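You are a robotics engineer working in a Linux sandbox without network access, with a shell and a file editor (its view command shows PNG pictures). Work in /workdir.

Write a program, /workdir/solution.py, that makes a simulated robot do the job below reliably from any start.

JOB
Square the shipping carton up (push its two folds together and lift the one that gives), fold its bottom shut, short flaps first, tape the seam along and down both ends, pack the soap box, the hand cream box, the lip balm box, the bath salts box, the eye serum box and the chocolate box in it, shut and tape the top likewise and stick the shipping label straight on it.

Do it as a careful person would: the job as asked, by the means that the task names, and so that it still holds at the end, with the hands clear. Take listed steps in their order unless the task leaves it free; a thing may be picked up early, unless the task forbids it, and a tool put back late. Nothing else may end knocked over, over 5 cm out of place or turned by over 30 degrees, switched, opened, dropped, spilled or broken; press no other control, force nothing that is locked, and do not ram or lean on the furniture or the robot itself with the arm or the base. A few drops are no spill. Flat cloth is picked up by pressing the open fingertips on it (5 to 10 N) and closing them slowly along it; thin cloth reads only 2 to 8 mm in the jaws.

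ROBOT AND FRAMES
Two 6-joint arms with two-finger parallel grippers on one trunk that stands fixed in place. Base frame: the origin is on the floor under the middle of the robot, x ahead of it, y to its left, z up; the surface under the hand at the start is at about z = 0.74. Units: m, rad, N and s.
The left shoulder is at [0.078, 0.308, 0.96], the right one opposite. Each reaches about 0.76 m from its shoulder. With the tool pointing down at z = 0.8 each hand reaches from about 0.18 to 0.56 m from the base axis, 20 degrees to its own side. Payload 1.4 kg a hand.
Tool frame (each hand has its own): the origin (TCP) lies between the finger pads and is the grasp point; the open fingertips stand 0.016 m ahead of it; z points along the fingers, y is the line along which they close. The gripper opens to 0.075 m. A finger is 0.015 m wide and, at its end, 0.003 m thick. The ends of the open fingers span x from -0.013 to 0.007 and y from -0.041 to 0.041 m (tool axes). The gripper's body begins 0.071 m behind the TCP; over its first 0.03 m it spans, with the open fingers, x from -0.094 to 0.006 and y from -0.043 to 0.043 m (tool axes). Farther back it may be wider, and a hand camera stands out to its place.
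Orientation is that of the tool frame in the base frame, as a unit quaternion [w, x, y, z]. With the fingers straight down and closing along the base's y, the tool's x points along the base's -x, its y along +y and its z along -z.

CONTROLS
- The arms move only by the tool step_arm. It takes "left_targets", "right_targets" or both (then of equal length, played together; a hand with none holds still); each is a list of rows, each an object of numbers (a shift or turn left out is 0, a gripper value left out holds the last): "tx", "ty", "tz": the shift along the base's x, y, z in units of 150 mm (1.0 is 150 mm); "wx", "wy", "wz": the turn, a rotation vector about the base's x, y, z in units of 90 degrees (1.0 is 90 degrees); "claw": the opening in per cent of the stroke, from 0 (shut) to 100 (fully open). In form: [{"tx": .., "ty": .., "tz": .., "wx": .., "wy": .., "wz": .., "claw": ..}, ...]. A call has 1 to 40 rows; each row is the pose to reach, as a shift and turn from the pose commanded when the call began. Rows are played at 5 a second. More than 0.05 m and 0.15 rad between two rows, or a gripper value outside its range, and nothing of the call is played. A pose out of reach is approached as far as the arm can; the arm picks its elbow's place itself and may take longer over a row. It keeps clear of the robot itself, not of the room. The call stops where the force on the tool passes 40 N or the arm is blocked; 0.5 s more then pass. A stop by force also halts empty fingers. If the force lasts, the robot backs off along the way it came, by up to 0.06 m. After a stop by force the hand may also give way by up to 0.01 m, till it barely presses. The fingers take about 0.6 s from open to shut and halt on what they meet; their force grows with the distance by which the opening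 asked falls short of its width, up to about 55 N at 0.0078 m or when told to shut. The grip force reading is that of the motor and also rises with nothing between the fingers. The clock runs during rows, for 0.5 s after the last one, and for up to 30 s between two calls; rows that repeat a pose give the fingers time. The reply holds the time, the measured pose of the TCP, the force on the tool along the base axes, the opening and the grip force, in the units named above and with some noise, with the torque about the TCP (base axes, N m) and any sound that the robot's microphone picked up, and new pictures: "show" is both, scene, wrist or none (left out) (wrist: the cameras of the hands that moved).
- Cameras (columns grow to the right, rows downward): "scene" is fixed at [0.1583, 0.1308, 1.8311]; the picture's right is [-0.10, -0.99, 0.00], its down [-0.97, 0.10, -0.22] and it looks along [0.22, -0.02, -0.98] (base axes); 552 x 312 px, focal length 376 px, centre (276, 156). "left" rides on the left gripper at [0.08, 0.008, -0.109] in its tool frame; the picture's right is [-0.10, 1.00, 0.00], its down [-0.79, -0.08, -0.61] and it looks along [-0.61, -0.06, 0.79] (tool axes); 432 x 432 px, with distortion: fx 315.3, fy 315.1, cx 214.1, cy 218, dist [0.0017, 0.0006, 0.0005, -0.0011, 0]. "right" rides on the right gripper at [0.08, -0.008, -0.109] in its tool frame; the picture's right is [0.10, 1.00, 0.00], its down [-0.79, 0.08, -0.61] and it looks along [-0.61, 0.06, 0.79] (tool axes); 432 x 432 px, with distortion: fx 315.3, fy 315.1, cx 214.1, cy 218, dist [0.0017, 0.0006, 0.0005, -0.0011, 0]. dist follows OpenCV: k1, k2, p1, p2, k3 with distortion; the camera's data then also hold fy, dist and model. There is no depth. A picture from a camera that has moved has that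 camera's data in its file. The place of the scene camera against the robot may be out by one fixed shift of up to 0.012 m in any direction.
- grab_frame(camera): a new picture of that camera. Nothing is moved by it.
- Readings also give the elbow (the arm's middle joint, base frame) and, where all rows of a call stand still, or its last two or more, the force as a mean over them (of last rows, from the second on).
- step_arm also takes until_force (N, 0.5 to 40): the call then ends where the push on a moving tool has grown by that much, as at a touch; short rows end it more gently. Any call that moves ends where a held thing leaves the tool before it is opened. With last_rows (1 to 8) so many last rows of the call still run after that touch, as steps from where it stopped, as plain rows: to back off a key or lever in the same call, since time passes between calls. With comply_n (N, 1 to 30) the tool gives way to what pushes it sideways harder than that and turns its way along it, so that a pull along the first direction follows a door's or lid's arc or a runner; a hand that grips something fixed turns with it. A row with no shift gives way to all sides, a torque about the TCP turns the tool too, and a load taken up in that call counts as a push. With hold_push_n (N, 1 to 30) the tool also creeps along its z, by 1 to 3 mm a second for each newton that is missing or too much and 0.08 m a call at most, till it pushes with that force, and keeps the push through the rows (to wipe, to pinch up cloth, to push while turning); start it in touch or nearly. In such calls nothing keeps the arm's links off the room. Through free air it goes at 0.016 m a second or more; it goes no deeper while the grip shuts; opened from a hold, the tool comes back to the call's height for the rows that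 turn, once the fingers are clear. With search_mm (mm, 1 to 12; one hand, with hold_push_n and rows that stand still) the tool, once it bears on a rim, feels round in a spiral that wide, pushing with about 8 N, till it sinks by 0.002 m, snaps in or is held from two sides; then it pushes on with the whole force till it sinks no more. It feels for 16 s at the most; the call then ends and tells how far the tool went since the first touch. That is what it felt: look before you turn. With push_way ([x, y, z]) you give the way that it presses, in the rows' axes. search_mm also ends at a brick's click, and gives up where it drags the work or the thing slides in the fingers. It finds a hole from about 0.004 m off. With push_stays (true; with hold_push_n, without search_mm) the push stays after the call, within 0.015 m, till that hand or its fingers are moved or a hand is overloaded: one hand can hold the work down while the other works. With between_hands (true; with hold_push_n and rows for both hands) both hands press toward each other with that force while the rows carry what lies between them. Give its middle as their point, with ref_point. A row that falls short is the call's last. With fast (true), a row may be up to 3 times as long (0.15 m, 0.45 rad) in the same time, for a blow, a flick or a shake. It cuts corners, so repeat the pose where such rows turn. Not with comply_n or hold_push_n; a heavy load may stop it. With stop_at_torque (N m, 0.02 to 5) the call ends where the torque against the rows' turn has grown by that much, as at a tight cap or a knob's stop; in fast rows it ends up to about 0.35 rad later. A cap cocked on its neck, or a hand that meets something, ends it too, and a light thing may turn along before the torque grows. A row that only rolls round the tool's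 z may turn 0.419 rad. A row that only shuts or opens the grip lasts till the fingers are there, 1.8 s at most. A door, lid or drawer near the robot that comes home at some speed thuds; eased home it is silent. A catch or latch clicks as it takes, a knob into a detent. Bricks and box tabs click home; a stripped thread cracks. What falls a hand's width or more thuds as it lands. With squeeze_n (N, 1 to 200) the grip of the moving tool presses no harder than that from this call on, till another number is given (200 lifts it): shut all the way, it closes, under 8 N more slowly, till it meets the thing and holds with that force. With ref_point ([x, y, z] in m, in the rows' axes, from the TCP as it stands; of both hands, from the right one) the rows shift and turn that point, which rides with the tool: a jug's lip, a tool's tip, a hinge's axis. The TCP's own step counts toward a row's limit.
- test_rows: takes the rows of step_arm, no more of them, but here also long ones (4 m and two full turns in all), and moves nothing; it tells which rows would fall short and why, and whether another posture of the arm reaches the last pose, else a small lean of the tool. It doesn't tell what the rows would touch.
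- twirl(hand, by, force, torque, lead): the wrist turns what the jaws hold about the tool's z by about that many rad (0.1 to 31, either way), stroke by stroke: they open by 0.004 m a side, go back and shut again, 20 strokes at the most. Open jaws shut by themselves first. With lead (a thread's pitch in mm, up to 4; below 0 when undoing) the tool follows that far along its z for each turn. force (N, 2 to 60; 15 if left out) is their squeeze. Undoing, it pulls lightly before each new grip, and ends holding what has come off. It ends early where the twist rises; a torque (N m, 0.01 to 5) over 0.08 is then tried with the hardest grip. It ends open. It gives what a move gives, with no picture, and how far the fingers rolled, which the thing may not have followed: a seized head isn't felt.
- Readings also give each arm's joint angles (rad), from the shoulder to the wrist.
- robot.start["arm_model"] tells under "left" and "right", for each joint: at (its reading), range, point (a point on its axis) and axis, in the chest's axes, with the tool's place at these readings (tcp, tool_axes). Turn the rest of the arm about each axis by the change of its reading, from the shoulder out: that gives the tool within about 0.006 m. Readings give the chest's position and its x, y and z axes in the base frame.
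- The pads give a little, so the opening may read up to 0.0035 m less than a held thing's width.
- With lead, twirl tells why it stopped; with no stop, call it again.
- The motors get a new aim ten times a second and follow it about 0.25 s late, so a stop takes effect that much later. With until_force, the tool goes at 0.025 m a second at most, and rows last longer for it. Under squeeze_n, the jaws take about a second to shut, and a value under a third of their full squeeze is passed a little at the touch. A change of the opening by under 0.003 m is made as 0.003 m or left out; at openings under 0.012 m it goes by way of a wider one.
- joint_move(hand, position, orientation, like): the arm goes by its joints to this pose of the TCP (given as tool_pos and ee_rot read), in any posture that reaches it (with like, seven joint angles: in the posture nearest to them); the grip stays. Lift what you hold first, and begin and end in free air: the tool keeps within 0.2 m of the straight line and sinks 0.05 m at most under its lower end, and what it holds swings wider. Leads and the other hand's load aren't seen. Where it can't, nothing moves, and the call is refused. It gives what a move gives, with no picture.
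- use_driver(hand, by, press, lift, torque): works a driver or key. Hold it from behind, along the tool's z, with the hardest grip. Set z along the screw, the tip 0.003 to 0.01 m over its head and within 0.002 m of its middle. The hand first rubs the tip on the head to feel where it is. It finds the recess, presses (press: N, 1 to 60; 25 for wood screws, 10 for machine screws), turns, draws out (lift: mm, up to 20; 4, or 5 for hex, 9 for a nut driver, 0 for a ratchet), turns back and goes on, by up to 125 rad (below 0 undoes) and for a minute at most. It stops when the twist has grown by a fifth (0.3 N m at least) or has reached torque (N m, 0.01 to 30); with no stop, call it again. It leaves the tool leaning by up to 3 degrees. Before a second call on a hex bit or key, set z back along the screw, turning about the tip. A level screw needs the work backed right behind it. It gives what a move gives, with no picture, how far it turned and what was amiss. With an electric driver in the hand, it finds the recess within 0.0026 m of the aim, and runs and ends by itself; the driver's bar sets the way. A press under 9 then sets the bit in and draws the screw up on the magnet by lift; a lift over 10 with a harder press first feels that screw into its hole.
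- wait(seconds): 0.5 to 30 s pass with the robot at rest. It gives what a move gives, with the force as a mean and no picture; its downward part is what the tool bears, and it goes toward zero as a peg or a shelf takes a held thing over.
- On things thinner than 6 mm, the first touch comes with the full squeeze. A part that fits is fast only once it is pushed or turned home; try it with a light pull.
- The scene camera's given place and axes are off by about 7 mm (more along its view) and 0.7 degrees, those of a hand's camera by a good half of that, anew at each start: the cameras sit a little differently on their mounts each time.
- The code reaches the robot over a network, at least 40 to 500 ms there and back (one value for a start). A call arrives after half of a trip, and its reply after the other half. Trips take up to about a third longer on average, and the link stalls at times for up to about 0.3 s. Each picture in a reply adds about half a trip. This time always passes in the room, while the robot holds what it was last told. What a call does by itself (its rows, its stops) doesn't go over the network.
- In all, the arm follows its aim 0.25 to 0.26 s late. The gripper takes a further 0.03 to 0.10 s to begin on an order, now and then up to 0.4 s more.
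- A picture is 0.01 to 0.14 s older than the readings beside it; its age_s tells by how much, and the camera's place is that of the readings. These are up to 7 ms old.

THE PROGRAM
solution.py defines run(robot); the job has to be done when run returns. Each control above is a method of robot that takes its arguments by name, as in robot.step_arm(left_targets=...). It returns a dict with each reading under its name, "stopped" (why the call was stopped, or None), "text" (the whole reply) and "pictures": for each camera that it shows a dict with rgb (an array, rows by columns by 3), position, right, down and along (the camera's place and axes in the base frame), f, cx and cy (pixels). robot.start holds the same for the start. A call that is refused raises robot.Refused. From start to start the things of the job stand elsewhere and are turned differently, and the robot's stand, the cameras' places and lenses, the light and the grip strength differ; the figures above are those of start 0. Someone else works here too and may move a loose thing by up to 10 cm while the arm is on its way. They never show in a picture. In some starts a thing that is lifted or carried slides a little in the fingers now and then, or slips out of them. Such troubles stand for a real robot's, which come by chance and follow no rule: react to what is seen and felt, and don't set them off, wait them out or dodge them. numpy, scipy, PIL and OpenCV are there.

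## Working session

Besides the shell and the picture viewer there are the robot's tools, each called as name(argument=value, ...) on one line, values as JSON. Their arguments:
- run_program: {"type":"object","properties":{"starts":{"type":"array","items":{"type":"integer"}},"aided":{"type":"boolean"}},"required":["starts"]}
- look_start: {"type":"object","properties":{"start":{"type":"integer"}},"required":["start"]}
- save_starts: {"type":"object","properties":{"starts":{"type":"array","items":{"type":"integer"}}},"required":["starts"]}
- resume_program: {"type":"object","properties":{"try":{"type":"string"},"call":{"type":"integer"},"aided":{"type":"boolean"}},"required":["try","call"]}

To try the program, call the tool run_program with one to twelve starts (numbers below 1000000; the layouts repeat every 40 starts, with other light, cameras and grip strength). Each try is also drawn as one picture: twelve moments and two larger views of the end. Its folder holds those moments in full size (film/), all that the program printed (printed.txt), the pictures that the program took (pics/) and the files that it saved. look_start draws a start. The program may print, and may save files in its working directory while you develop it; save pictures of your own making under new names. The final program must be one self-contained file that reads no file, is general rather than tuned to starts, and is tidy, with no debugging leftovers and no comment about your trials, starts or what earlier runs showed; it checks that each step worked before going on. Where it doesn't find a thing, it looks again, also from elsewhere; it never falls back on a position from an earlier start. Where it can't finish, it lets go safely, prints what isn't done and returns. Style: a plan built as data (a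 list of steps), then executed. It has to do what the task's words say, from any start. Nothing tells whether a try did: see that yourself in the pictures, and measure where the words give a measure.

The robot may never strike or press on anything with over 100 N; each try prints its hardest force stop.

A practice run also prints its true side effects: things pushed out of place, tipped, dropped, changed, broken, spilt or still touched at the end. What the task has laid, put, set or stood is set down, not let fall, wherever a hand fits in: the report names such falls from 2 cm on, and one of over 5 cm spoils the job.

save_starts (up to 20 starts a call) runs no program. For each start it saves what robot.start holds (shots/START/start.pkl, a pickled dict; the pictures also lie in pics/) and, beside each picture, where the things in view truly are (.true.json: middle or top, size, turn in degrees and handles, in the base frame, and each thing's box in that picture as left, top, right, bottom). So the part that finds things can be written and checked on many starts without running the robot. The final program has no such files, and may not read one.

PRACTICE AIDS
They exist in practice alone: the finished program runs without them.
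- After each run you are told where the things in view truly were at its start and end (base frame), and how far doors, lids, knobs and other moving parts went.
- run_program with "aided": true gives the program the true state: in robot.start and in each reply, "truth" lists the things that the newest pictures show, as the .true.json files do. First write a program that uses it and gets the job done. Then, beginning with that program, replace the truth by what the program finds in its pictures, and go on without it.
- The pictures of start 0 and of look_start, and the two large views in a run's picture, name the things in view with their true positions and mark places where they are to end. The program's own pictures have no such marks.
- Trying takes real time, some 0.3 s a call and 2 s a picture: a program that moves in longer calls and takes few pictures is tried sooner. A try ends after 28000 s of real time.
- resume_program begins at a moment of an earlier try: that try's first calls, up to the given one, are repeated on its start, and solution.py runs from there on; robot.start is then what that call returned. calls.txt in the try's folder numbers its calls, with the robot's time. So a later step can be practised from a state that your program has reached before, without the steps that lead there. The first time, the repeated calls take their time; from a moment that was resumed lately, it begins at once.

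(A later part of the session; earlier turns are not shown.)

```bash
cd /workdir; cat src/i_pack.py; cat dev/pk.py; cat dev/build.py
```

```text
# ---------------------------------------------------------------- packing

# Where each box goes: how far across and along the carton, and how high above its floor.  The ends take one layer only,
# since the short flaps dip in there.  The hand is nearly as long as the carton, hence the grasp's tilt and offset.
Berth = namedtuple("Berth", "across along level tilt offset play crosswise", defaults=[0.012, False])
BERTHS = {"soap box": Berth(0.032, 0.047, 0, 0, -0.014), "hand cream box": Berth(0.038, -0.051, 0, 8, 0.026),
          "lip balm box": Berth(0.043, -0.001, 0.03, 4, 0, 0.0055), "bath salts box": Berth(-0.033, -0.045, 0, 8, 0.02),
          "eye serum box": Berth(-0.042, 0.05, 0, 0, -0.016), "chocolate box": Berth(-0.019, 0, 0.032, 0, 0.02, 0.01, True)}
FLOOR = 2 * CARD_THICKNESS
HAND_OUTLINE = np.array([(x, side * y, z) for x, y, z in ((-0.094, 0.05, -0.08), (-0.045, 0.055, -0.1), (0.006, 0.05, -0.1),
                                                          (0.06, 0.02, -0.12), (0.11, 0.02, -0.135)) for side in (1, -1)])
SPREAD_CARTON = block((-0.08, -0.178, 0), (0.08, 0.178, 0))


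def box_grasp(tilt, offset):
    return Grasp(Ry(-tilt) @ DOWN, V(-offset, 0, 0.025), TABLE)


def packing_grasp(box):
    return box_grasp(*BERTHS[box.name][3:5])


def reaches(job, target):
    return job.rig.arms["left"].margin(target) > 0.03 and np.allclose(clear_of_shelf(target).R, target.R)


def grasp_for(job, box, place):
    """The grasp for packing if the arm reaches the box so, else the most upright one that it can take."""
    grasps = [packing_grasp(box)] + [box_grasp(tilt, np.clip(tilt / 60, -0.3, 0.25) * box.length)
                                     for tilt in sorted(range(-39, 49, 3), key=abs)]
    return next((grasp for grasp in grasps if all(reaches(job, grasp.lying(place, up)) for up in (0, 0.02))), grasps[-1])


def hand_room(job, grasp, place):
    """How far the hand that takes a box at this place is from the carton with its flaps spread."""
    target, carton = grasp.lying(place), job.carton.place if job.hinge == HINGE_TOP_UP else job.spot._replace(yaw=10)
    return gap(HAND_OUTLINE @ target.R.T + target.position, carton.carry(SPREAD_CARTON))


def free_place(job, box, held):
    """Where the box can lie within easy reach: on the known part of the table, or else on a box that is packed later."""
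    rest = [other for other in BOXES if other != box]
    solids = [job.boxes[other.name].carry(box_solid(other)) for other in rest]
    solids += [] if job.carton else [job.flat.carry(block((-0.124, -FOLD - 0.04, 0), (0.124, FOLD + 0.04, 0.01)))]
    rim = np.array([(x * (box.length / 2 + 0.005), y * (box.width / 2 + 0.02), 0) for x in (-1, -0.5, 0, 0.5, 1) for y in (-1, 0, 1)])
    wanted, (x0, x1, y1) = packing_grasp(box), job.bench

    def merit(place):
        if not reaches(job, held.lying(place)):
            return -9
        rooms = [hand_room(job, grasp, place) - 0.01 for grasp in (held, wanted)]
        rooms += [gap(place.carry(rim), solid) for solid in solids if not place.raised or solid[:, 2].max() > place.raised + 0.011]
        return (min(*rooms, 5 * min(rooms), 0.015) + 0.015 * reaches(job, wanted.lying(place, 0.04)) - 0.012 * bool(place.raised)
                - 0.02 * place.distance(Place(0.4, 0.38, 0)) - 0.00005 * abs(place.yaw))

    grid = itertools.product(np.arange(x0, x1, 0.015), np.arange(y1, 0.26, -0.015), (-20, 0, 20))
    tops = [job.boxes[other.name]._replace(raised=other.height) for other in rest
            if BOXES.index(other) > BOXES.index(box) and not job.boxes[other.name].raised]
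    return max([Place(*place) for place in grid] + tops, key=merit)


def is_inside(job, place):
    return job.hinge == HINGE_TOP_UP and place.distance(job.carton.place) < 0.1


def sees_box(job, box, views, region, levels):
    """Find the box in these views: flat at one of these levels, or else on its side or its end at the lowest."""
    side, end = box._replace(width=box.height, height=box.width), Box(box.name, box.width, box.height, box.length, box.colour)
    fits = []
    for shape, level in [(box, level) for level in levels] + [(side, min(levels)), (end, min(levels))]:
        fit = find_box(views, shape, region, level)
        if found(fit, 35) and (level == min(levels) or any(other.distance(Place(*fit.x)) < 0.065 and other.raised < level
                                                          for name, other in job.boxes.items() if name != box.name)):
            fits.append((fit.share + 0.1 * (not fits), shape, Place(*fit.x[:2], wrap(fit.x[2], 180), level)))
            if fits[0][0] > 1:
                break
    if fits:
        _, job.shapes[box.name], job.boxes[box.name] = max(fits)
    return bool(fits)


def sees_box_inside(job, box):
    """Look into the carton from above, and find both the carton and the box."""
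    views = []
    for x, y, roll in ((-0.09, 0, 45), (-0.04, 0.04, 60)):
        views += look(job.rig, left=(job.carton.place(x, y, 1.14), job.carton.place(z=0.8), roll))
        levels = sorted({FLOOR + level for level in (0, BERTHS[box.name].level or 0.03)}, reverse=BERTHS[box.name].level > 0)
        if sees_carton(job, views) and sees_box(job, box, views, around(job.carton.place, 0.11), levels):
            return is_inside(job, job.boxes[box.name])
    return False


def look_at_box(job, box):
    """Find the box anew; if it lies outside the carton, end with the open fingers over it."""
    rig = job.rig
    for _ in range(4):
        old = job.boxes[box.name]
        if not is_inside(job, old):
            rig.swing(left=backed(grasp_for(job, box, old).lying(old, 0.03), 0.12, STROKE))
            if sees_box(job, box, [rig.view("left")], around(old, 0.12), sorted({old.raised, 0}, reverse=True)):
                new = job.boxes[box.name]
                if new.distance(old) < 0.01 and abs(new.yaw - old.yaw) < 10:
                    return
                continue
        if job.hinge == HINGE_TOP_UP and sees_box_inside(job, box):
            return
        if not any(sees_box(job, box, views["left"][-3:], BOX_REGION, (0, 0.03)) for views in survey(job, ["left"])):
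            break
    raise Trouble(f"the {box.name} is not to be seen")


def topple(job, box):
    """Draw a fingertip over the top of a box that stands on its side or its end, so that it falls flat where there is room."""
    place, shape = job.boxes[box.name], job.shapes[box.name]
    inside, half = is_inside(job, place), shape.width / 2
    others = [job.boxes[other.name].carry(box_solid(other)) for other in BOXES if other != box]
    others += [] if inside else [(job.carton.place if job.carton else job.flat).carry(SPREAD_CARTON)]

    def room(way):
        landing = place.carry(block((-shape.length / 2, way * half, 0), (shape.length / 2, way * (half + shape.height), 0)))
        middle = job.carton.place if inside else Place(0.44, 0.38, 0)
        return min(0.01, *(gap(landing, other) for other in others)) - (0.5 if inside else 0.1) * math.dist(landing.mean(0), middle())

    def tipped(angle, force, up=0):
        top = V(0, way * half, TABLE + place.raised + up) + Rx(-way * angle) @ V(0, -way * 0.007, shape.height)
        return aim(place(*top), slant("left", 0, 15, 0), -force * UP, claw=0)

    way = max((1, -1), key=room)
    job.rig.swing(left=tipped(0, 0, 0.17 - shape.height))
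    job.rig.go("left", tipped(0, 0, 0.012), step=0.02)
    job.rig.settle(left=tipped(0, 0, 0.012))
    job.rig.go("left", tipped(0, 0), tipped(0, 2.5), tipped(20, 2), tipped(45, 1), tipped(55, 0, 0.02), step=0.005)
    job.rig.go("left", tipped(55, 0, 0.15), step=0.025)


def find_flat_box(job, box):
    for _ in range(3):
        look_at_box(job, box)
        if job.shapes[box.name] == box:
            return
        topple(job, box)
    raise Trouble(f"the {box.name} does not lie flat")


def holds_box(rig, box):
    return abs(rig.opening("left") + 0.0015 - box.width) < 0.005


def check_hold(rig, box):
    if not holds_box(rig, box):
        raise Trouble(f"the {box.name} slipped out")


def close_on_box(job, box, grasp, target, opening):
    rig = job.rig
    rig.move({"left": backed(target, 0.04, opening), "step": 0.02}, {"left": target}, step=0.008)
    rig.settle(left=target)
    rig.grip("left", 0, squeeze_n=25)
    if not holds_box(rig, box):
        rig.grip("left", opening, squeeze_n=200)
        raise Trouble(f"the {box.name} is not between the fingers")
    job.held["left"] = grasp


def pick_box(job, box):
    place = job.boxes[box.name]
    grasp = grasp_for(job, box, place)
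    close_on_box(job, box, grasp, grasp.lying(place), box.width + 0.02)
    job.rig.go("left", grasp.lying(place, 0.03))


def set_down(job, box, target, gape):
    rig, above = job.rig, target.shifted(0.012 * UP)
    rig.go("left", above)
    rig.settle(left=above)
    check_hold(rig, box)
    rig.go("left", rig.aims["left"].shifted(-0.016 * UP), step=0.005)
    rig.grip("left", box.width + gape, squeeze_n=200)
    del job.held["left"]


def put_aside(job, box):
    """Lay the box that is held at a free place."""
    rig, grasp = job.rig, job.held["left"]
    place = free_place(job, box, grasp)
    rise = max(TABLE + 0.075 + max(other.raised for other in (place, *job.boxes.values())) - rig.point("left")[2], 0)
    lifted = rig.aims["left"].shifted(rise * UP)
    rig.go("left", lifted, grasp.lying(place, lifted.position[2] - grasp.lying(place).position[2]), step=0.025)
    set_down(job, box, grasp.lying(place), 0.016)
    job.boxes[box.name] = place
    rig.go("left", backed(rig.aims["left"], 0.06), step=0.02)


def crowding(job):
    """The boxes that could not be picked up once the carton stands at its spot."""
    return [box for box in BOXES if hand_room(job, grasp_for(job, box, job.boxes[box.name]), job.boxes[box.name]) < 0.004]


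def clear_spot(job):
    for box in crowding(job):
        if "left" not in job.held:
            find_flat_box(job, box)
            pick_box(job, box)
        put_aside(job, box)


def berth_of(job, box):
    berth, carton = BERTHS[box.name], job.carton.place
    return Place(*carton(berth.across, berth.along)[:2], carton.yaw - 90 * (not berth.crosswise), FLOOR + berth.level)


def way_in(job, box, grasp, place):
    """Aims that lead from over the carton to the box at this place in it.

    The fingers slant towards the wall, since they are thick at the root; the box touches down on its inner edge.
    """
    carton, crosswise = job.carton.place, BERTHS[box.name].crosswise
    across, along, _ = (place() - carton()) @ carton.axes
    edge = V(0, 0 if crosswise else -np.sign(across) * box.width / 2, 0)
    shaft = Place(*carton(across * crosswise, 0.2 * along)[:2], place.yaw)
    return [grasp.lying(shaft, up) for up in (0.165, place.raised + 0.095)] + [
        grasp.aim(place(*edge) + (TABLE + up) * UP, place.axes @ Rx(-13 * np.sign(edge[1])), edge, weight=0) for up in (0.045, 0)]


def fetch(job, box):
    """Take the box as its berth needs, by way of a free place if it lies out of reach for that, and hold it over the carton."""
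    rig, grasp = job.rig, packing_grasp(box)
    rig.swing(right=rig.home("right"))
    if "left" in job.held:
        put_aside(job, box)
    find_flat_box(job, box)
    place, berth = job.boxes[box.name], berth_of(job, box)
    if is_inside(job, place):
        over, *further, target = way_in(job, box, grasp, place._replace(yaw=berth.yaw + wrap(place.yaw - berth.yaw, 180)))
        rig.swing(left=over._replace(claw=box.width + 0.012))
        rig.go("left", *further, step=0.015)
        close_on_box(job, box, grasp, target, box.width + 0.012)
        rig.go("left", *further[::-1], over, step=0.015)
        return
    pick_box(job, box)
    if not np.allclose(job.held["left"].axes, grasp.axes):
        put_aside(job, box)
        find_flat_box(job, box)
        pick_box(job, box)
    rig.go("left", grasp.lying(job.boxes[box.name]._replace(raised=0.165)),
           grasp.lying(Place(*job.carton.place(0, 0.2)[:2], mix(berth.yaw, 0, 0.3), 0.17)), step=0.025)


def pack(job, box):
    fetch(job, box)
    rig, place = job.rig, berth_of(job, box)
    over, *further, target = way_in(job, box, job.held["left"], place)
    rig.go("left", over, step=0.025)
    check_hold(rig, box)
    job.boxes[box.name] = place
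    rig.go("left", *further, step=0.015)
    set_down(job, box, target, 0.007)
    rig.move({"left": backed(target, 0.04)}, {"left": further[0], "step": 0.02}, {"left": over, "step": 0.025})


def is_packed(job, box):
    if not sees_box_inside(job, box) or job.shapes[box.name] != box:
        return False
    place, berth = job.boxes[box.name], berth_of(job, box)
    across, along, _ = (place() - berth()) @ job.carton.place.axes
    return abs(across) < 0.012 and abs(along) < BERTHS[box.name].play and abs(wrap(place.yaw - berth.yaw, 180)) < 12


"""pk.py RUN_START box : the packing of one box, with its true place in the carton's axes"""
exec(open('/workdir/dev/rv.py').read())
import re
r,name=sys.argv[1],sys.argv[2]
L={e['n']:e for e in log(r)}; on=False; C=None
for line in open(rundir(r)+'/trace.txt'):
    line=line.rstrip()
    if line.startswith('===='):
        if 'withdraw' not in line: on=('pack the '+name) in line
    m=re.match(r'\[(\d+)\] (left|right|scene) t=',line)
    if m:
        tr=L[int(m[1])].get('truth') or []
        ins=next((t for t in tr if t['name']=='shipping carton inside'),None); c=next((t for t in tr if t['name']=='shipping carton'),None)
        if ins and c: C=Place(*ins['top'][:2],wrap(c['yaw']+90,180))
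        b=next((t for t in tr if t['name'].startswith(name)),None)
        line=line.split(' t=')[0]+(f" C{np.round(C[:3],3)}" if C else '')+(f" box{b['centre']} y{b['yaw']} t{b.get('tilt')} rel{(((V(*b['centre'])-C())@C.axes)*1000).round()[:2]} dy{wrap(b['yaw']-C.yaw+90,180):.0f}" if b and C else '')
    if on and (len(sys.argv)<4 or not re.match(r'\[\d+\] t=',line)): print(line[:170])
"""build.py [final] [stop=N] [watch=a,b] [split=k] [show=box,gun] [tries=n] [from=RUN_START:STEP ...] [extra=file]"""
import sys,glob,py_compile
src=''.join(open(f).read() for f in sorted(glob.glob('/workdir/src/[a-y]_*.py')))
if 'final' not in sys.argv:
    D={'states':{}}; extra=''
    for a in sys.argv[1:]:
        k,v=a.split('=')
        if k=='from':
            run,step=v.split(':'); r,_,st=run.partition('_'); d=glob.glob(f'/workdir/runs/{int(r):03d}_start{st or "*"}')[0]; n,t,b=open(f'{d}/state_{step}.txt').read().split(); D['states'][float(t)]=b; print('resume',d.split('/')[-1],'call',n)
        elif k=='watch': D[k]=[int(x) for x in v.split(',')]
        elif k=='show': D[k]=v.split(',')
        elif k=='extra': extra+=open(v).read()
        elif k=='tries': extra+=f'\nTRIES = {v}\n'
        else: D[k]=int(v)
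    src+=f'\nDEV = {D!r}\n'+open('/workdir/src/z_dev.py').read()+extra
open('/workdir/solution.py','w').write(src); py_compile.compile('/workdir/solution.py',doraise=True); print(len(src.split('\n')),'lines')
```

```bash
cd /workdir; python3 dev/pk.py 104_126 "eye serum" | grep -v "fit " | head -60; echo; python3 dev/pk.py 104_146 "hand cream" | head -50; cat src/c_vision.py
```

```text
==== 19 pack the eye serum box
[309] t=832 | r [ 0.184 -0.228  1.063] e[ 2  2 -1] r0 F[ 1 -0 -0] op75
[310] t=835 | l [0.557 0.396 0.912] e[-3 -4  3] r0 F[-4 -1 -1] op75
[311] left C[ 0.415  0.081 10.   ] box[0.619, 0.4, 0.756] y-87.0 t90 rel[256. 279.] dy-7
[312] t=839 | l [0.598 0.4   0.768] e[-1  0  3] r0 F[-2  0  0] op52
[313] t=840 | l [0.6   0.4   0.765] e[-0  0  2] r0 F[-7 -1  1] op52
[314] t=843 | l [0.6   0.401 0.763] e[0 1 1] r0 F[-1 -1  0] op0
[315] t=845 | l [0.601 0.401 0.764] e[1 1 2] r0 F[-0  1  1] op52
PRINT pack the eye serum box: the eye serum box is not between the fingers
==== None withdraw
[317] t=850 | l [0.587 0.4   0.943] e[-1 -0 -5] r5 F[-1  0 -3] op64 GIVE6 | r [ 0.175 -0.232  1.099] e[ 2  2 -2] r10 F[-0  1 -1] op75 GIVE10
[318] t=854 | l [0.182 0.223 1.067] e[ 3 -0  1] r1 F[ 0 -0  2] op75 | r [ 0.182 -0.23   1.065] e[ 0 -0  1] r0 F[ 0 -0  1] op75
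[319] t=858 | l [0.27  0.196 1.037] e[-1  1  1] r1 F[-0 -0  1] op75 | r [ 0.262 -0.04   1.029] e[-0 -0  1] r1 F[ 0 -1  1] op75
[320] left C[ 0.415  0.081 10.   ] box[0.691, 0.412, 0.756] y-87.0 t90 rel[329. 278.] dy-7
[321] right C[ 0.415  0.081 10.   ] box[0.691, 0.412, 0.756] y-87.0 t90 rel[329. 278.] dy-7
[322] t=863 | l [0.181 0.222 1.064] e[ 1 -1 -3] r0 F[-1 -1 -3] op75 | r [ 0.183 -0.23   1.064] e[ 1 -0 -0] r1 F[-1  0 -2] op75
==== 19 pack the eye serum box
[323] t=864 | r [ 0.183 -0.23   1.064] e[1 0 0] r0 F[ 0  1 -0] op75
[324] t=868 | l [0.559 0.395 0.91 ] e[-3 -3  1] r0 F[-4 -3 -0] op75
[325] left C[ 0.415  0.081 10.   ] box[0.691, 0.412, 0.756] y-87.0 t90 rel[329. 278.] dy-7
[326] t=870 | l [0.602 0.405 0.892] e[-2 -1 -3] r1 F[ 0 -0  0] op75
[327] left C[ 0.415  0.081 10.   ] box[0.691, 0.412, 0.756] y-87.0 t90 rel[329. 278.] dy-7
[328] t=874 | l [0.671 0.412 0.767] e[0 2 2] r0 F[ 5  0 -1] op52
[329] t=875 | l [0.67  0.411 0.765] e[0 3 2] r0 F[ 1 -0  0] op52
[330] t=877 | l [0.671 0.411 0.764] e[1 3 2] r0 F[ 6  2 -0] op31
[331] t=878 | l [0.669 0.412 0.788] e[-2  2 -7] r1 F[-3 -0 -1] op31
[332] t=883 | l [0.381 0.38  0.871] e[-1 -0 -2] r1 F[ 2  0 -1] op31 GIVE3
[333] t=886 | l [0.379 0.38  0.776] e[-3 -0 -1] r0 F[-1 -1  1] op31
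[334] t=887 | l [0.38  0.38  0.775] e[-4 -1 -3] r0 F[-0 -1 -0] op31
[335] t=888 | l [0.381 0.38  0.776] e[-4 -0 -4] r1 F[-1 -0 -1] op31
[336] t=889 | l [0.387 0.382 0.765] e[2 1 2] r1 F[-1 -1  1] op31
[337] t=891 | l [0.387 0.381 0.765] e[2 0 2] r1 F[-0  0  1] op48
[338] t=892 | l [0.353 0.382 0.813] e[ 1  1 -1] r0 F[ 1 -0 -0] op48
[339] t=896 | l [0.417 0.381 0.916] e[-2  1  1] r0 F[-5 -0 -1] op75
[340] left C[ 0.415  0.081 10.   ] box[0.411, 0.381, 0.756] y-91.0 t90 rel[ 48. 296.] dy-11
[341] t=900 | l [0.426 0.383 0.769] e[1 1 4] r1 F[-1  0 -0] op52
[342] t=900 | l [0.426 0.382 0.765] e[2 1 4] r0 F[1 0 0] op52
[343] t=903 | l [0.425 0.381 0.762] e[1 1 1] r0 F[ 1 -0  2] op31
[344] t=904 | l [0.424 0.381 0.791] e[-1 -1 -4] r0 F[ 0  0 -2] op31
[345] t=908 | l [0.389 0.267 0.934] e[-1  0 -1] r1 F[ 2 -1  0] op31
[346] t=910 | l [0.415 0.077 0.928] e[-1  1 -2] r1 F[-4  4 -2] op31
[347] t=913 | l [0.38  0.125 0.793] e[-0 -2  1] r0 F[ 3 -2 -0] op31
[348] t=915 | l [0.38  0.126 0.76 ] e[-1 -1  1] r0 F[ 2 -1 -1] op31
[349] t=916 | l [0.381 0.128 0.759] e[-0  0  1] r0 F[-1  0 -0] op31
[350] NOTE ['the left forearm leant on something, up to 4 N']
[350] t=917 | l [0.39  0.124 0.752] e[ 9 -5 11] r2 F[ 1 -0  1] op31
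[351] NOTE ['the left forearm leant on something, up to 4 N']
[351] t=919 | l [0.39  0.123 0.752] e[ 9 -5 11] r2 F[-1  0  1] op39
[352] t=922 | l [0.418 0.078 0.927] e[ 1  2 -3] r1 F[ 2 -2  0] op39
[353] t=926 | l [0.393 0.093 1.018] e[ 1 -0 -3] r1 F[ 4 -0  1] op75
[354] left C[ 0.415  0.081 10.   ] box[0.381, 0.118, 0.763] y-171.0 t90 rel[-27.  42.] dy89
PRINT pack the eye serum box: that did not work
==== None withdraw
[356] t=930 | l [0.391 0.1   1.052] e[-2  0 -5] r6 F[ 0 -1 -1] op75 GIVE6 | r [ 0.174 -0.235  1.1  ] e[ 1  0 -3] r11 F[1 1 0] op75 GIVE11
[357] t=934 | l [0.181 0.222 1.067] e[ 2 -1  1] r1 F[-1  1  1] op75 | r [ 0.183 -0.229  1.065] e[1 1 1] r0 F[ 2 -1  2] op75
[358] t=937 | l [0.27  0.192 1.038] e[-1  1  1] r1 F[ 1 -1  1] op75 | r [ 0.263 -0.044  1.028] e[-1 -0 -0] r0 F[-0  1  1] op75
[359] left C[ 0.415  0.081 10.   ] box[0.381, 0.118, 0.763] y-171.0 t90 rel[-27.  42.] dy89
[360] right C[ 0.415  0.081 10.   ] box[0.381, 0.118, 0.763] y-171.0 t90 rel[-27.  42.] dy89
[361] t=942 | l [0.181 0.223 1.065] e[ 1  0 -1] r1 F[-0 -1 -1] op75 | r [ 0.184 -0.229  1.063] e[ 2  1 -1] r0 F[-0 -0 -3] op75
==== 19 pack the eye serum box

==== 16 pack the hand cream box
[219] t=589 | r [ 0.181 -0.222  1.065] e[ 1 -0 -1] r0 F[-1 -1 -0] op75
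[220] t=593 | l [0.298 0.48  0.908] e[ 1 -1  1] r1 F[-1 -1  0] op75
[221] left C[ 0.404  0.091 11.   ] box[0.229, 0.472, 0.755] y-83.0 t90 rel[-99. 407.] dy-4
    fit [0.25  0.476 7.987] share 0.65 n 55
    fit [0.25  0.477 6.249] share 0.66 n 56
    fit [0.252 0.472 7.587] share 0.39 n 32
    fit [ 0.226  0.474 14.925] share 0.25 n 21
    fit [0.25  0.478 6.453] share 0.79 n 45
    fit [0.25  0.478 6.416] share 0.77 n 44
[222] t=594 | l [0.305 0.484 0.908] e[ 1 -0 -3] r1 F[ 3  3 -0] op75
[223] left C[ 0.404  0.091 11.   ] box[0.229, 0.472, 0.755] y-83.0 t90 rel[-99. 407.] dy-4
    fit [0.227 0.474 7.435] share 0.96 n 65
[224] t=595 | l [0.298 0.484 0.907] e[0 0 0] r1 F[-1  0  1] op75
[225] left C[ 0.404  0.091 11.   ] box[0.229, 0.472, 0.755] y-83.0 t90 rel[-99. 407.] dy-4
    fit [0.252 0.476 7.622] share 0.65 n 55
    fit [0.254 0.472 7.454] share 0.34 n 28
    fit [0.25  0.479 6.374] share 0.79 n 45
[226] t=596 | l [0.295 0.484 0.912] e[ 1  0 -0] r0 F[2 0 1] op75
[227] left C[ 0.404  0.091 11.   ] box[0.229, 0.472, 0.755] y-83.0 t90 rel[-99. 407.] dy-4
    fit [0.226 0.473 8.101] share 1.00 n 69
PRINT pack the hand cream box: the hand cream box is not to be seen
==== None withdraw
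[229] t=599 | l [0.302 0.485 0.952] e[-2  0  0] r0 F[-1 -0 -1] op75 | r [ 0.171 -0.228  1.101] e[ 2  1 -2] r10 F[ 0 -1 -1] op75 GIVE10
[230] t=602 | l [0.182 0.219 1.069] e[ 3 -0  1] r0 F[ 0  2 -0] op75 | r [ 0.18  -0.223  1.068] e[ 1 -0  1] r0 F[ 1 -2 -1] op75
[231] t=606 | l [0.264 0.197 1.039] e[-1 -1  1] r0 F[0 0 1] op75 | r [ 0.253 -0.04   1.027] e[-0 -1  1] r1 F[ 1 -2  0] op75
[232] left C[ 0.404  0.091 11.   ] box[0.229, 0.472, 0.755] y-83.0 t90 rel[-99. 407.] dy-4
[233] right C[ 0.404  0.091 11.   ] box[0.229, 0.472, 0.755] y-83.0 t90 rel[-99. 407.] dy-4
    fit [  0.407   0.094  10.756  -0.085 -62.673 -66.952  -0.302  -1.1  ] share 0.96 n 246
[234] t=610 | l [0.179 0.219 1.067] e[ 0  0 -1] r1 F[-0 -1 -0] op75 | r [ 0.181 -0.222  1.064] e[ 1 -0 -2] r1 F[0 1 0] op75
==== 16 pack the hand cream box
[235] t=610 | r [ 0.181 -0.222  1.064] e[ 1 -0 -2] r1 F[ 0  1 -1] op75
[236] t=614 | l [0.297 0.482 0.907] e[ 0 -1  0] r1 F[-3 -2 -1] op75
[237] left C[ 0.404  0.091 11.   ] box[0.229, 0.472, 0.755] y-83.0 t90 rel[-99. 407.] dy-4
    fit [0.248 0.476 7.737] share 0.62 n 53
    fit [0.25  0.472 7.183] share 0.37 n 30
    fit [0.236 0.476 6.306] share 0.72 n 41
[238] t=615 | l [0.303 0.482 0.91 ] e[ 1 -1 -1] r0 F[-0 -1 -0] op75
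[239] left C[ 0.404  0.091 11.   ] box[0.229, 0.472, 0.755] y-83.0 t90 rel[-99. 407.] dy-4
    fit [0.226 0.472 7.608] share 0.96 n 67
[240] t=616 | l [0.296 0.482 0.907] e[-1 -0 -0] r0 F[-3 -1 -0] op75
[241] left C[ 0.404  0.091 11.   ] box[0.229, 0.472, 0.755] y-83.0 t90 rel[-99. 407.] dy-4
    fit [0.249 0.477 6.611] share 0.65 n 55
    fit [0.25  0.472 7.282] share 0.38 n 31
    fit [0.25  0.479 6.685] share 0.79 n 45
[242] t=617 | l [0.304 0.486 0.91 ] e[ 0  1 -1] r1 F[3 1 0] op75
[243] left C[ 0.404  0.091 11.   ] box[0.229, 0.472, 0.755] y-83.0 t90 rel[-99. 407.] dy-4
    fit [0.227 0.473 7.829] share 0.96 n 65
PRINT pack the hand cream box: the hand cream box is not to be seen
==== None withdraw
# ---------------------------------------------------------------- seeing

Colour = namedtuple("Colour", "hue width weakest strongest")
Fit = namedtuple("Fit", "x share count")
CORNERS = np.array([(i, j, k) for i in (0, 1) for j in (0, 1) for k in (0, 1)], float)


def block(low, high):
    return V(*low) + CORNERS * (V(*high) - V(*low))


class View:
    """A hand camera's picture, with hue and saturation taken against the grey of hand and table."""

    def __init__(self, picture, arm, q, claimed):
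        self.arm, self.q = arm, q
        p, R = claimed
        axes = Rotation.from_matrix(np.array([picture[k] for k in ("right", "down", "along")]).T).as_matrix()
        self.mount = R.T @ (V(*picture["position"]) - p), R.T @ axes
        self.focal, self.centre = V(picture["f"], picture.get("fy", picture["f"])), V(picture["cx"], picture["cy"])
        logs = np.log(cv2.GaussianBlur(picture["rgb"].astype(np.float32), (0, 0), 0.7) + 6)
        self.light = np.exp(logs.mean(-1)) - 6
        chroma = logs[..., ::2] - logs[..., 1:2]
        grey = np.median(chroma[-32:].reshape(-1, 2), 0) + V(-0.015, 0.015)
        plain = (np.linalg.norm(chroma - grey, axis=-1) < 0.08) & (self.light > 100)
        if plain.sum() > 3000:
            grey = np.median(chroma[plain], 0)
        chroma -= grey
        self.saturation = np.linalg.norm(chroma, axis=-1)
        self.hue = np.degrees(np.arctan2(chroma[..., 1], chroma[..., 0]))

    def camera(self, error=None):
        error = self.arm.error if error is None else error
        p, R = self.arm.pose(self.q, error)
        return p + R @ (self.mount[0] + error[12:15]), R @ rotation(error[15:18]) @ self.mount[1]

    def project(self, points, camera=None):
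        position, axes = camera or self.camera()
        local = (points - position) @ axes
        return local[..., :2] / np.maximum(local[..., 2:], 0.02) * self.focal + self.centre

    def on_level(self, pixel, z):
        """Where the ray through this pixel meets that height."""
        position, axes = self.camera()
        ray = axes @ np.r_[(pixel - self.centre) / self.focal, 1]
        return position + ray * (z - position[2]) / min(ray[2], -0.05)

    def masked(self, image):
        """The image with NaN where the open fingers hide the view."""
        image = image.astype(np.float32)
        if self.arm.shade is not None:
            image[self.arm.shade] = np.nan
        return image

    def showing(self, colour):
        """For each pixel, from 0 to 1, whether it has this colour."""
        off = np.abs(wrap(self.hue - colour.hue))
        return self.masked(ramp(off, 1.3 * colour.width, 0.7 * colour.width)
                           * ramp(self.saturation, 0.5 * colour.weakest, 1.5 * colour.weakest)
                           * ramp(self.saturation, 1.1 * colour.strongest, 0.9 * colour.strongest))

    def showing_pale(self, colour):
        """The same without its blurred fringe, and with the patches next to it that are so bright that their colour is washed out."""
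        image = self.showing(colour)
        peak = cv2.dilate(self.saturation * (image > 0.5), np.ones((7, 7))) + 1e-3
        image *= ramp(self.saturation, 0.3 * peak, 0.6 * peak)
        around = cv2.medianBlur(np.uint8(np.clip(self.light, 0, 255)), 121)
        near = cv2.dilate(cv2.erode(np.uint8(image > 0.5), np.ones((3, 3))), np.ones((35, 35)))
        return np.maximum(image, np.float32(near * ramp(self.light - around, 10, 30) * ramp(self.light, 205, 225)))

    def sample(self, image, points):
        """The image's values where these points show; NaN where they are not in view."""
        pixels = self.project(np.reshape(points, (-1, 1, 3))).astype(np.float32)
        return cv2.remap(image, pixels, None, cv2.INTER_LINEAR, borderValue=np.nan)[:, 0]


def raster(solids, shape, scale=1.0):
    """The silhouette of projected convex solids."""
    mask = np.zeros(shape, np.uint8)
    for corners in np.round(((np.clip(solids, -4000, 4000) + 0.5) * scale - 0.5) * 16).astype(np.int32):
        cv2.fillConvexPoly(mask, cv2.convexHull(corners), 1, shift=4)
    return mask


def between(solids, samples):
    k, i, j = samples[:, :3].astype(int).T
    return mix(solids[k, i], solids[k, j], samples[:, 3:4])


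def outline(solids, shape, gap):
    """Samples along a silhouette; each is a solid, two of its corners, a share, and the outward normal."""
    samples = [np.zeros((0, 6))]
    for k, corners in enumerate(solids):
        hull = cv2.convexHull(corners.astype(np.float32), returnPoints=False)[:, 0]
        for i, j in zip(hull, np.roll(hull, -1)):
            way = corners[j] - corners[i]
            count = int(np.linalg.norm(way) / gap)
            if 0 < count < 500:
                normal = unit(V(way[1], -way[0]))
                normal *= np.sign(normal @ (corners[i] - corners.mean(0)) + 1e-9)
                samples.append(np.c_[np.tile([k, i, j], (count, 1)), (np.arange(count) + 0.5) / count,
                                     np.tile(normal, (count, 1))])
    samples = np.vstack(samples)
    pixels = between(solids, samples)
    samples = samples[((pixels > 4) & (pixels < V(*shape[::-1]) - 5)).all(1)]
    outside = np.round(between(solids, samples) + 1.6 * samples[:, 4:]).astype(int)
    return samples[raster(solids, shape)[outside[:, 1], outside[:, 0]] == 0]


def edges(image, pixels, normals, reach):
    """Along each normal: how far off the best step out of the colour is, whether there is one, and whether in view."""
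    if not len(pixels):
        return np.zeros(0), np.zeros(0, bool), np.zeros(0, bool)
    width, size = 3, 2 * reach + 1
    ways = np.arange(-reach - width, reach + width + 1)
    places = (pixels[:, None] + ways[None, :, None] * normals[:, None]).astype(np.float32)
    values = cv2.remap(image, places, None, cv2.INTER_LINEAR, borderValue=np.nan)
    steps = sum(values[:, width - k:width - k + size] - values[:, width + k:width + k + size]
                for k in range(1, width + 1)) / width
    in_view, steps, rows = ~np.isnan(steps[:, reach]), np.nan_to_num(steps), np.arange(len(pixels))
    best = (steps * (1 - 0.3 * np.abs(np.arange(size) - reach) / reach)).argmax(1)
    around = np.clip(best[:, None] + np.arange(-2, 3), 0, size - 1)
    weights = np.maximum(steps[rows[:, None], around] - 0.5 * steps[rows, best][:, None], 0) + 1e-9
    return (around * weights).sum(1) / weights.sum(1) - reach, steps[rows, best] > 0.45, in_view


def fit_outline(x, mean, spread, scene, images, reaches, gap=7, slack=2.5, more=lambda x: np.zeros(0)):
    """Fit x so that the solids scene(x), projected into each image, have that image's outline.

    mean and spread are the prior; more(x) gives further misses, in pixels; misses within slack count as hits.
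    """
    x, share, count = V(*x), 0.0, 0
    for reach in reaches:
        found, in_view = [], 0
        for solids, image in zip(scene(x), images):
            samples = outline(solids, image.shape, gap)
            pixels, normals = between(solids, samples), samples[:, 4:]
            offsets, good, seen = edges(image, pixels, normals, reach)
            found.append((samples[good], ((pixels * normals).sum(1) + offsets)[good]))
            in_view += seen.sum()

        def misses(at):
            return np.concatenate([(between(solids, samples) * samples[:, 4:]).sum(1) - goal
                                   for solids, (samples, goal) in zip(scene(at), found)] + [more(at)])

        miss, scale, change = misses(x), max(1.0, reach / 4), np.zeros(len(x))
        J = np.stack([(misses(x + 1e-3 * way) - miss) * 1e3 for way in np.diag(spread)], 1)
        for _ in range(6):
            weights = 0.25 / (scale + (miss + J @ change) ** 2 / scale) ** 2
            weights[len(miss) - len(more(x)):] = 0.5
            change = -np.linalg.solve(J.T @ (weights[:, None] * J) + np.eye(len(x)),
                                      J.T @ (weights * miss) + (x - mean) / spread)
        x = x + change * spread
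        count = int((np.abs(miss + J @ change) < slack).sum())
        share = count / max(in_view, 1)
    return Fit(x, share, count)


def fit_area(seeds, steps, scene, images):
    """The x, near the best of the seeds, whose silhouette covers most of the colour and least else."""
    gains = [cv2.resize(np.nan_to_num(2 * image - 1), None, fx=0.25, fy=0.25, interpolation=cv2.INTER_AREA)
             for image in images]

    def score(x):
        return sum((gain * raster(solids, gain.shape, 0.25)).sum() for solids, gain in zip(scene(x), gains))

    x = max((V(*seed) for seed in seeds), key=score)
    ways = [way for way in np.vstack([np.diag(steps), -np.diag(steps)]) if way.any()]
    best = score(x)
    for scale in (1, 0.5, 0.25, 0.125):
        for _ in range(12):
            before = best
            for way in ways:
                trial = score(x + scale * way)
                if trial > best:
                    x, best = x + scale * way, trial
            if best == before:
                break
    return x


def patches(views, images, z, region, least):
    """Middles, at this height, of the patches of a colour within (x0, x1, y0, y1), the biggest first."""
    every, middles = [], []
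    for view, image in zip(views, images):
        _, _, stats, pixels = cv2.connectedComponentsWithStats((image > 0.5).astype(np.uint8))
        every += [(area, *view.on_level(pixel, z)[:2]) for area, pixel in zip(stats[1:, cv2.CC_STAT_AREA], pixels[1:]) if area > least]
    for _, x, y in sorted(every, reverse=True):
        if region[0] < x < region[1] and region[2] < y < region[3] and all(math.dist((x, y), other) > 0.02 for other in middles):
            middles.append((x, y))
    return middles[:20]


def locate(views, images, solids, seeds, steps, spread, gap=5, slack=2.5, setback=0.0):
    """Fit the parameters of solids(x), one set for all views or one for each, coarsely from the seeds and then finely."""
    cameras = [(position - setback * axes[:, 2], axes) for position, axes in (view.camera() for view in views)]

    def scene(x):
        shapes = solids(x)
        shapes = shapes if isinstance(shapes, list) else [shapes] * len(views)
        return [view.project(shape, camera) for view, shape, camera in zip(views, shapes, cameras)]

    x = fit_area(seeds, steps, scene, images)
    return fit_outline(x, x, V(*spread), scene, images, (12, 8, 5, round(slack + 1.5)), gap, slack)


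def search(views, images, solids, region, yaws, least, gap=5, slack=2.5):
    """The place of a rigid thing: each patch of its colour is tried as each of its solids, till one fits well."""
    best, size = Fit(None, 0.0, 0), np.ptp(solids[..., 0])
    for x, y in patches(views, images, solids[..., 2].max(), region, least):
        seeds = [(*(V(x, y, 0) - Rz(yaw) @ middle)[:2], yaw) for middle in solids.mean(1) for yaw in yaws]
        fit = locate(views, images, lambda place: Place(*place).carry(solids), seeds, (size / 12, size / 12, 7), (0.02, 0.02, 20), gap, slack)
        best = max(best, fit, key=lambda fit: fit.share * min(fit.count, 60))
        if found(best, 60, 0.8):
            break
    return best


def found(fit, count, share=0.6):
    return fit.count >= count and fit.share >= share


def fingertips(views):
    """What the open fingers hide in these views, and the pixels of their two tips."""
    brightest = np.max([view.light for view in views], 0)
    _, labels = cv2.connectedComponents((brightest < 0.62 * np.median(brightest[:150])).astype(np.uint8))
    shade = np.isin(labels, [labels[310, 70], labels[310, 370], labels[420, 216]]) & (labels > 0)
    p, R = views[0].arm.pose(views[0].q)
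    tips = []
    for column, row in views[0].project(FINGERTIPS @ R.T + p).astype(int):
        rows, columns = np.nonzero(shade[row - 28:row + 28, column - 25:column + 25])
        if not len(rows) or rows.min() == 0:
            raise Trouble("the fingertips do not stand out in the pictures")
        tips.append((column - 25 + columns[rows < rows.min() + 3].mean(), row - 28 + rows.min()))
    return cv2.dilate(shade.astype(np.uint8), np.ones((9, 9))) > 0, np.array(tips)


def gap(a, b):
    """How far two convex solids are apart, seen from above; below zero where they overlap."""
    hulls = [cv2.convexHull(np.float32(solid[:, :2]))[:, 0] for solid in (a, b)]
    sides = np.vstack([np.roll(hull, -1, 0) - hull for hull in hulls])
    normals = sides[:, ::-1] * (1, -1) / np.linalg.norm(sides, axis=1, keepdims=True)
    p, q = (hull @ normals.T for hull in hulls)
    return np.maximum(p.min(0) - q.max(0), q.min(0) - p.max(0)).max()
```

```bash
cd /workdir; cat dev/rv.py dev/load.py | head -80; ls runs/104_start146/pics | sed -n 1,3p; python3 dev/pk.py 104_126 "eye serum" | sed -n '/^\[353\]/,/^\[400\]/p' | head -60; python3 dev/pk.py 104_126 "lip balm" | head -70
```

```text
"""views of a run, rebuilt offline with the calibrated arms of its state file"""
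exec(open('/workdir/dev/load.py').read())
import pickle as _pk, io as _io, zlib as _zl, base64 as _b64
class _U(_pk.Unpickler):
    def persistent_load(s,n): return None if n=='SPY' else globals()[n]
def rundir(r):
    a,_,st=str(r).partition('_'); return glob.glob(f'/workdir/runs/{int(a):03d}_start{st or "*"}')[0]
def state(r,k=None):
    d=rundir(r); fs=sorted(glob.glob(d+'/state_*.txt'),key=lambda f:int(f.split('_')[-1][:-4])); f=fs[-1] if k is None else f'{d}/state_{k}.txt'
    return _U(_io.BytesIO(_zl.decompress(_b64.b64decode(open(f).read().split()[2])))).load()[2]
def log(r):
    out=[]; f=open(rundir(r)+'/log.pkl','rb')
    while True:
        try: out.append(_pk.load(f))
        except EOFError: return out
def views(r,job=None):
    """dict n -> (view, rgb, truth)"""
    d=rundir(r); job=job or state(r); L=log(r); files=sorted(glob.glob(d+'/pics/*.png')); files=[f for f in files if not os.path.basename(f).startswith('000')]
    grabs=[]; rd={}
    for e in L:
        rd.update(e)
        if e['call']=='grab_frame': grabs.append(dict(rd))
    files=files[-len(grabs):]; out={}
    for f,e in zip(files,grabs):
        h=f[:-4].split('_')[-1]
        if h=='scene': continue
        pic=json.load(open(f[:-4]+'.json')); pic['rgb']=cv2.imread(f)[...,::-1].copy()
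        w,x,y,z=e[h+'_ee_rot']; v=View(pic,job.rig.arms[h],np.delete(e[h+'_joint angles'],2),(V(*e[h+'_tool_pos']),Rotation.from_quat([x,y,z,w]).as_matrix())); v.rgb=pic['rgb']; v.truth=e.get('truth'); v.file=f; out[e['n']]=v
    return out
import sys,pickle,glob,time,json,os
sys.path.insert(0,'/workdir/dev')
for _f in sorted(glob.glob('/workdir/src/[a-y]_*.py')): exec(compile(open(_f).read(),_f,'exec'))
np.set_printoptions(suppress=True,linewidth=200)
def overlay(view,rgb,solids,col=(255,0,255)):
    im=rgb.copy()
    for sh in solids:
        px=view.project(sh); S=outline(px,im.shape[:2],4)
        for u in between(px,S): cv2.circle(im,(int(round(u[0])),int(round(u[1]))),0,col,-1)
    return im
def sheet(ims,cols,path='/tmp/m.png',sc=1):
    ims=[cv2.resize(i,None,fx=sc,fy=sc,interpolation=cv2.INTER_AREA if sc<1 else cv2.INTER_CUBIC) for i in ims]; ims+=[ims[0]*0]*(-len(ims)%cols)
    cv2.imwrite(path,np.vstack([np.hstack(ims[i:i+cols]) for i in range(0,len(ims),cols)])[...,::-1])
def layouts():
    L=pickle.load(open('/workdir/dev/lay.pkl','rb'))
    return {n:{k:(Place(*v) if k!='boxes' else {a:Place(*b) for a,b in v.items()}) for k,v in d.items()} for n,d in L.items()}
000_left.json
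000_left.png
000_right.json
[353] t=926 | l [0.393 0.093 1.018] e[ 1 -0 -3] r1 F[ 4 -0  1] op75
[354] left C[ 0.415  0.081 10.   ] box[0.381, 0.118, 0.763] y-171.0 t90 rel[-27.  42.] dy89
    fit [  0.413   0.077  10.01    0.003 -60.462 -64.48   -3.174   0.839] share 0.88 n 148
    fit [  0.385   0.118 -80.803] share 0.61 n 33
    fit [  0.381   0.117 -80.785] share 1.00 n 54
PRINT pack the eye serum box: that did not work
==== None withdraw
[356] t=930 | l [0.391 0.1   1.052] e[-2  0 -5] r6 F[ 0 -1 -1] op75 GIVE6 | r [ 0.174 -0.235  1.1  ] e[ 1  0 -3] r11 F[1 1 0] op75 GIVE11
[357] t=934 | l [0.181 0.222 1.067] e[ 2 -1  1] r1 F[-1  1  1] op75 | r [ 0.183 -0.229  1.065] e[1 1 1] r0 F[ 2 -1  2] op75
[358] t=937 | l [0.27  0.192 1.038] e[-1  1  1] r1 F[ 1 -1  1] op75 | r [ 0.263 -0.044  1.028] e[-1 -0 -0] r0 F[-0  1  1] op75
[359] left C[ 0.415  0.081 10.   ] box[0.381, 0.118, 0.763] y-171.0 t90 rel[-27.  42.] dy89
[360] right C[ 0.415  0.081 10.   ] box[0.381, 0.118, 0.763] y-171.0 t90 rel[-27.  42.] dy89
    fit [  0.415   0.082   9.879   0.014 -63.087 -64.672  -2.499   0.939] share 1.00 n 258
[361] t=942 | l [0.181 0.223 1.065] e[ 1  0 -1] r1 F[-0 -1 -1] op75 | r [ 0.184 -0.229  1.063] e[ 2  1 -1] r0 F[-0 -0 -3] op75
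==== 19 pack the eye serum box
[362] t=943 | r [ 0.184 -0.229  1.063] e[ 2  1 -1] r0 F[-0  0 -0] op75
[363] t=946 | l [0.391 0.094 1.021] e[-0  1  0] r0 F[-4  1 -2] op75
[364] left C[ 0.415  0.081 10.   ] box[0.381, 0.118, 0.763] y-171.0 t90 rel[-27.  42.] dy89
    fit [  0.411   0.08    9.617  -0.052 -60.101 -64.804  -2.976   1.538] share 0.90 n 148
    fit [ 0.379  0.116 99.896] share 0.63 n 34
    fit [  0.38    0.116 -80.413] share 1.00 n 54
[365] t=952 | l [0.411 0.074 0.931] e[-2  1  1] r0 F[ 0 -1  1] op44
[366] t=954 | l [0.396 0.116 0.795] e[ 1 -3  3] r1 F[ 0 -0  0] op44
[367] NOTE ['the left forearm leant on something, up to 6 N']
[367] t=956 | l [0.401 0.114 0.758] e[ 5 -4 11] r2 F[ 1 -2  3] op44
[368] NOTE ['the left forearm leant on something, up to 5 N']
[368] t=960 | l [0.401 0.115 0.758] e[ 5 -4 11] r2 F[-1  1  2] op0
[369] t=962 | l [0.404 0.112 0.756] e[ 8 -6  9] r2 F[-1  0  1] op44
PRINT pack the eye serum box: the eye serum box is not between the fingers
==== None withdraw
[371] t=966 | l [0.401 0.099 0.943] e[-2  1 -5] r3 F[ 3 -3  0] op56 GIVE4 | r [ 0.174 -0.235  1.098] e[ 1 -0 -4] r10 F[-0  1 -0] op75 GIVE11
[372] t=970 | l [0.18  0.223 1.07 ] e[ 1 -0  3] r0 F[ 0  0 -0] op75 | r [ 0.182 -0.23   1.065] e[-0 -0  1] r0 F[-0  0 -0] op75
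[373] t=974 | l [0.269 0.195 1.038] e[-2  0  1] r1 F[ 1 -1  1] op75 | r [ 0.261 -0.037  1.029] e[-1  3  0] r1 F[ 1 -1 -0] op75
[374] left C[ 0.413  0.08  11.   ] box[0.347, 0.116, 0.763] y-169.0 t90 rel[-58.  48.] dy-90
[375] right C[ 0.413  0.08  11.   ] box[0.347, 0.116, 0.763] y-169.0 t90 rel[-58.  48.] dy-90
    fit [  0.414   0.082  10.636  -0.016 -63.004 -65.68   -1.775   4.099] share 1.00 n 257
[376] t=979 | l [0.18  0.223 1.064] e[ 1 -0 -2] r0 F[-0 -1 -1] op75 | r [ 0.182 -0.23   1.061] e[-0 -0 -2] r1 F[-1  0 -1] op75
==== 19 pack the eye serum box
[377] t=980 | r [ 0.182 -0.23   1.061] e[-0 -0 -2] r1 F[ 1  1 -1] op75
[378] t=983 | l [0.39  0.094 1.023] e[-0  2  2] r1 F[-2  1 -1] op75
[379] left C[ 0.413  0.08  11.   ] box[0.347, 0.116, 0.763] y-169.0 t90 rel[-58.  48.] dy-90
    fit [  0.41    0.08   10.495  -0.046 -59.458 -64.997  -1.899   1.518] share 0.89 n 147
    fit [ 0.353  0.114 87.761] share 0.25 n 14
    fit [ 0.352  0.115 88.713] share 0.22 n 13
    fit [  0.36    0.11  100.259] share 0.30 n 18
    fit [  0.358   0.109 -79.651] share 0.30 n 18
    fit [ 0.353  0.114 87.761] share 0.25 n 14
    fit [ 0.352  0.115 88.713] share 0.22 n 13
    fit [  0.348   0.108 -34.584] share 0.16 n 6
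    fit [  0.348   0.111 -37.769] share 0.14 n 5
[380] t=985 | l [0.412 0.126 1.016] e[0 0 2] r1 F[-2  0 -1] op75
[381] left C[ 0.413  0.08  11.   ] box[0.347, 0.116, 0.763] y-169.0 t90 rel[-58.  48.] dy-90
    fit [  0.41    0.078  10.743  -0.119 -53.64  -61.414  -2.648   1.832] share 1.00 n 341
    fit [  0.345   0.114 -78.271] share 0.71 n 81
    fit [  0.345   0.114 -78.13 ] share 0.70 n 81
    fit [  0.348   0.111 -83.917] share 0.25 n 31
    fit [  0.349   0.119 -79.733] share 0.24 n 29
    fit [  0.345   0.114 -78.271] share 0.71 n 81
    fit [  0.345   0.114 -78.13 ] share 0.70 n 81
    fit [  0.35    0.111 -32.489] share 0.19 n 14
==== 17 pack the lip balm box
[246] t=703 | r [ 0.184 -0.23   1.063] e[ 2 -1 -0] r1 F[ 0 -0  0] op75
[247] t=707 | l [0.48  0.337 0.917] e[-2 -3  2] r0 F[-3 -1 -0] op74
[248] left C[0.412 0.083 9.   ] box[0.49, 0.336, 0.752] y-106.0 t90 rel[117. 238.] dy-25
    fit [  0.488   0.338 -15.745] share 1.00 n 64
[249] t=710 | l [0.489 0.339 0.769] e[1 0 4] r1 F[-0 -0  1] op50
[250] t=711 | l [0.49  0.337 0.765] e[ 2 -1  4] r1 F[ 3 -0 -0] op50
[251] t=712 | l [0.486 0.338 0.762] e[ 0 -1  1] r0 F[1 0 0] op50
[252] t=715 | l [0.486 0.338 0.761] e[-0 -1 -0] r0 F[-0 -1  0] op29
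[253] t=716 | l [0.486 0.339 0.792] e[-2  1 -3] r0 F[ 0  1 -1] op29
[254] t=719 | l [0.379 0.276 0.936] e[0 1 1] r0 F[2 0 2] op29
[255] t=722 | l [0.411 0.077 0.933] e[1 0 3] r0 F[-4  2 -2] op29
[256] t=725 | l [0.437 0.079 0.825] e[-1 -1  3] r0 F[ 3 -1 -0] op29
[257] t=726 | l [0.437 0.08  0.792] e[-1 -1  3] r0 F[-1 -0  1] op29
[258] t=727 | l [0.438 0.081 0.789] e[-1 -1  3] r0 F[-1  0  0] op29
[259] t=728 | l [0.438 0.08  0.777] e[ 0 -1  7] r0 F[-1  0  3] op29
[260] t=730 | l [0.439 0.08  0.775] e[ 0 -1  5] r1 F[ 0 -0  0] op37
[261] t=733 | l [0.409 0.077 0.93 ] e[-1  0 -0] r0 F[-3  3 -3] op37
[262] t=738 | l [0.388 0.088 1.017] e[ 1 -1 -4] r1 F[ 0 -0 -0] op75
[263] left C[0.412 0.083 9.   ] box[0.454, 0.079, 0.789] y-171.0 t90 rel[ 41. -11.] dy-90
    fit [  0.409   0.083   8.532  -0.056 -58.309 -64.604  -2.69    1.385] share 0.88 n 145
    fit [ 0.453  0.078 99.092] share 0.89 n 40
    fit [ 0.453  0.078 99.098] share 0.89 n 40
    fit [ 0.453  0.078 99.509] share 0.72 n 31
    fit [ 0.453  0.078 99.538] share 0.72 n 31
    fit [  0.466   0.082 -80.533] share 0.55 n 22
    fit [ 0.466  0.082 99.478] share 0.55 n 22
    fit [ 0.468  0.076 99.205] share 0.49 n 19
    fit [ 0.468  0.076 99.217] share 0.49 n 19
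    fit [  0.464   0.081 -88.777] share 0.56 n 23
    fit [ 0.468  0.076 99.145] share 0.57 n 23
    fit [ 0.453  0.075 90.74 ] share 0.45 n 17
    fit [ 0.467  0.082 99.341] share 0.49 n 18
    fit [ 0.447  0.075 62.953] share 0.31 n 10
    fit [  0.428   0.025 -15.098] share 0.06 n 2
    fit [ 0.448  0.076 98.83 ] share 0.29 n 7
    fit [  0.425   0.03  -58.385] share 0.19 n 5
PRINT pack the lip balm box: that did not work
==== None withdraw
[265] t=741 | l [0.389 0.094 1.053] e[ 1 -1 -4] r6 F[-1  1 -2] op75 GIVE6 | r [ 0.175 -0.237  1.1  ] e[ 2 -1 -1] r11 F[-0  1 -2] op75 GIVE11
[266] t=745 | l [0.181 0.221 1.068] e[ 2 -2  2] r0 F[ 1  1 -1] op75 | r [ 0.182 -0.23   1.065] e[-0 -0  1] r0 F[ 1 -1  1] op75
[267] t=749 | l [0.267 0.197 1.038] e[-1  0  1] r1 F[ 0  1 -0] op75 | r [ 0.258 -0.038  1.027] e[-2  0 -1] r1 F[-0 -0  0] op75
[268] left C[0.412 0.083 9.   ] box[0.454, 0.079, 0.789] y-171.0 t90 rel[ 41. -11.] dy-90
[269] right C[0.412 0.083 9.   ] box[0.454, 0.079, 0.789] y-171.0 t90 rel[ 41. -11.] dy-90
    fit [  0.413   0.083   8.669  -0.004 -63.924 -66.003  -1.797   2.098] share 1.00 n 253
[270] t=754 | l [0.179 0.223 1.066] e[-0  0 -0] r1 F[-0 -1 -0] op75 | r [ 0.184 -0.228  1.062] e[ 2  2 -1] r1 F[-1  2  1] op75
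==== 17 pack the lip balm box
[271] t=755 | r [ 0.184 -0.228  1.062] e[ 2  2 -1] r0 F[-0  1 -0] op75
[272] t=758 | l [0.389 0.097 1.023] e[-0  2  2] r1 F[-4  1 -2] op75
[273] left C[0.412 0.083 9.   ] box[0.454, 0.079, 0.789] y-171.0 t90 rel[ 41. -11.] dy-90
    fit [  0.409   0.082   8.326  -0.07  -60.395 -64.644  -2.443   1.18 ] share 0.87 n 144
    fit [  0.453   0.077 -80.976] share 0.89 n 39
    fit [ 0.453  0.077 99.026] share 0.89 n 39
    fit [  0.454   0.077 -80.381] share 0.72 n 31
    fit [ 0.454  0.077 99.56 ] share 0.72 n 31
    fit [  0.466   0.073 -85.017] share 0.72 n 29
    fit [ 0.467  0.08  99.391] share 0.57 n 23
    fit [ 0.468  0.074 98.817] share 0.57 n 23
    fit [ 0.468  0.074 99.057] share 0.49 n 19
    fit [ 0.468  0.074 99.048] share 0.49 n 19
    fit [ 0.468  0.074 99.072] share 0.49 n 19
    fit [  0.467   0.08  -80.596] share 0.60 n 24
    fit [ 0.467  0.08  99.401] share 0.60 n 24
    fit [ 0.468  0.075 99.066] share 0.55 n 22
    fit [ 0.454  0.073 91.383] share 0.45 n 17
    fit [ 0.454  0.076 91.13 ] share 0.47 n 18
    fit [ 0.467  0.08  99.505] share 0.49 n 18
    fit [  0.453   0.078 -54.001] share 0.27 n 8
    fit [  0.425   0.024 -32.3  ] share 0.16 n 5
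    fit [ 0.438  0.081 12.051] share 0.32 n 7
```

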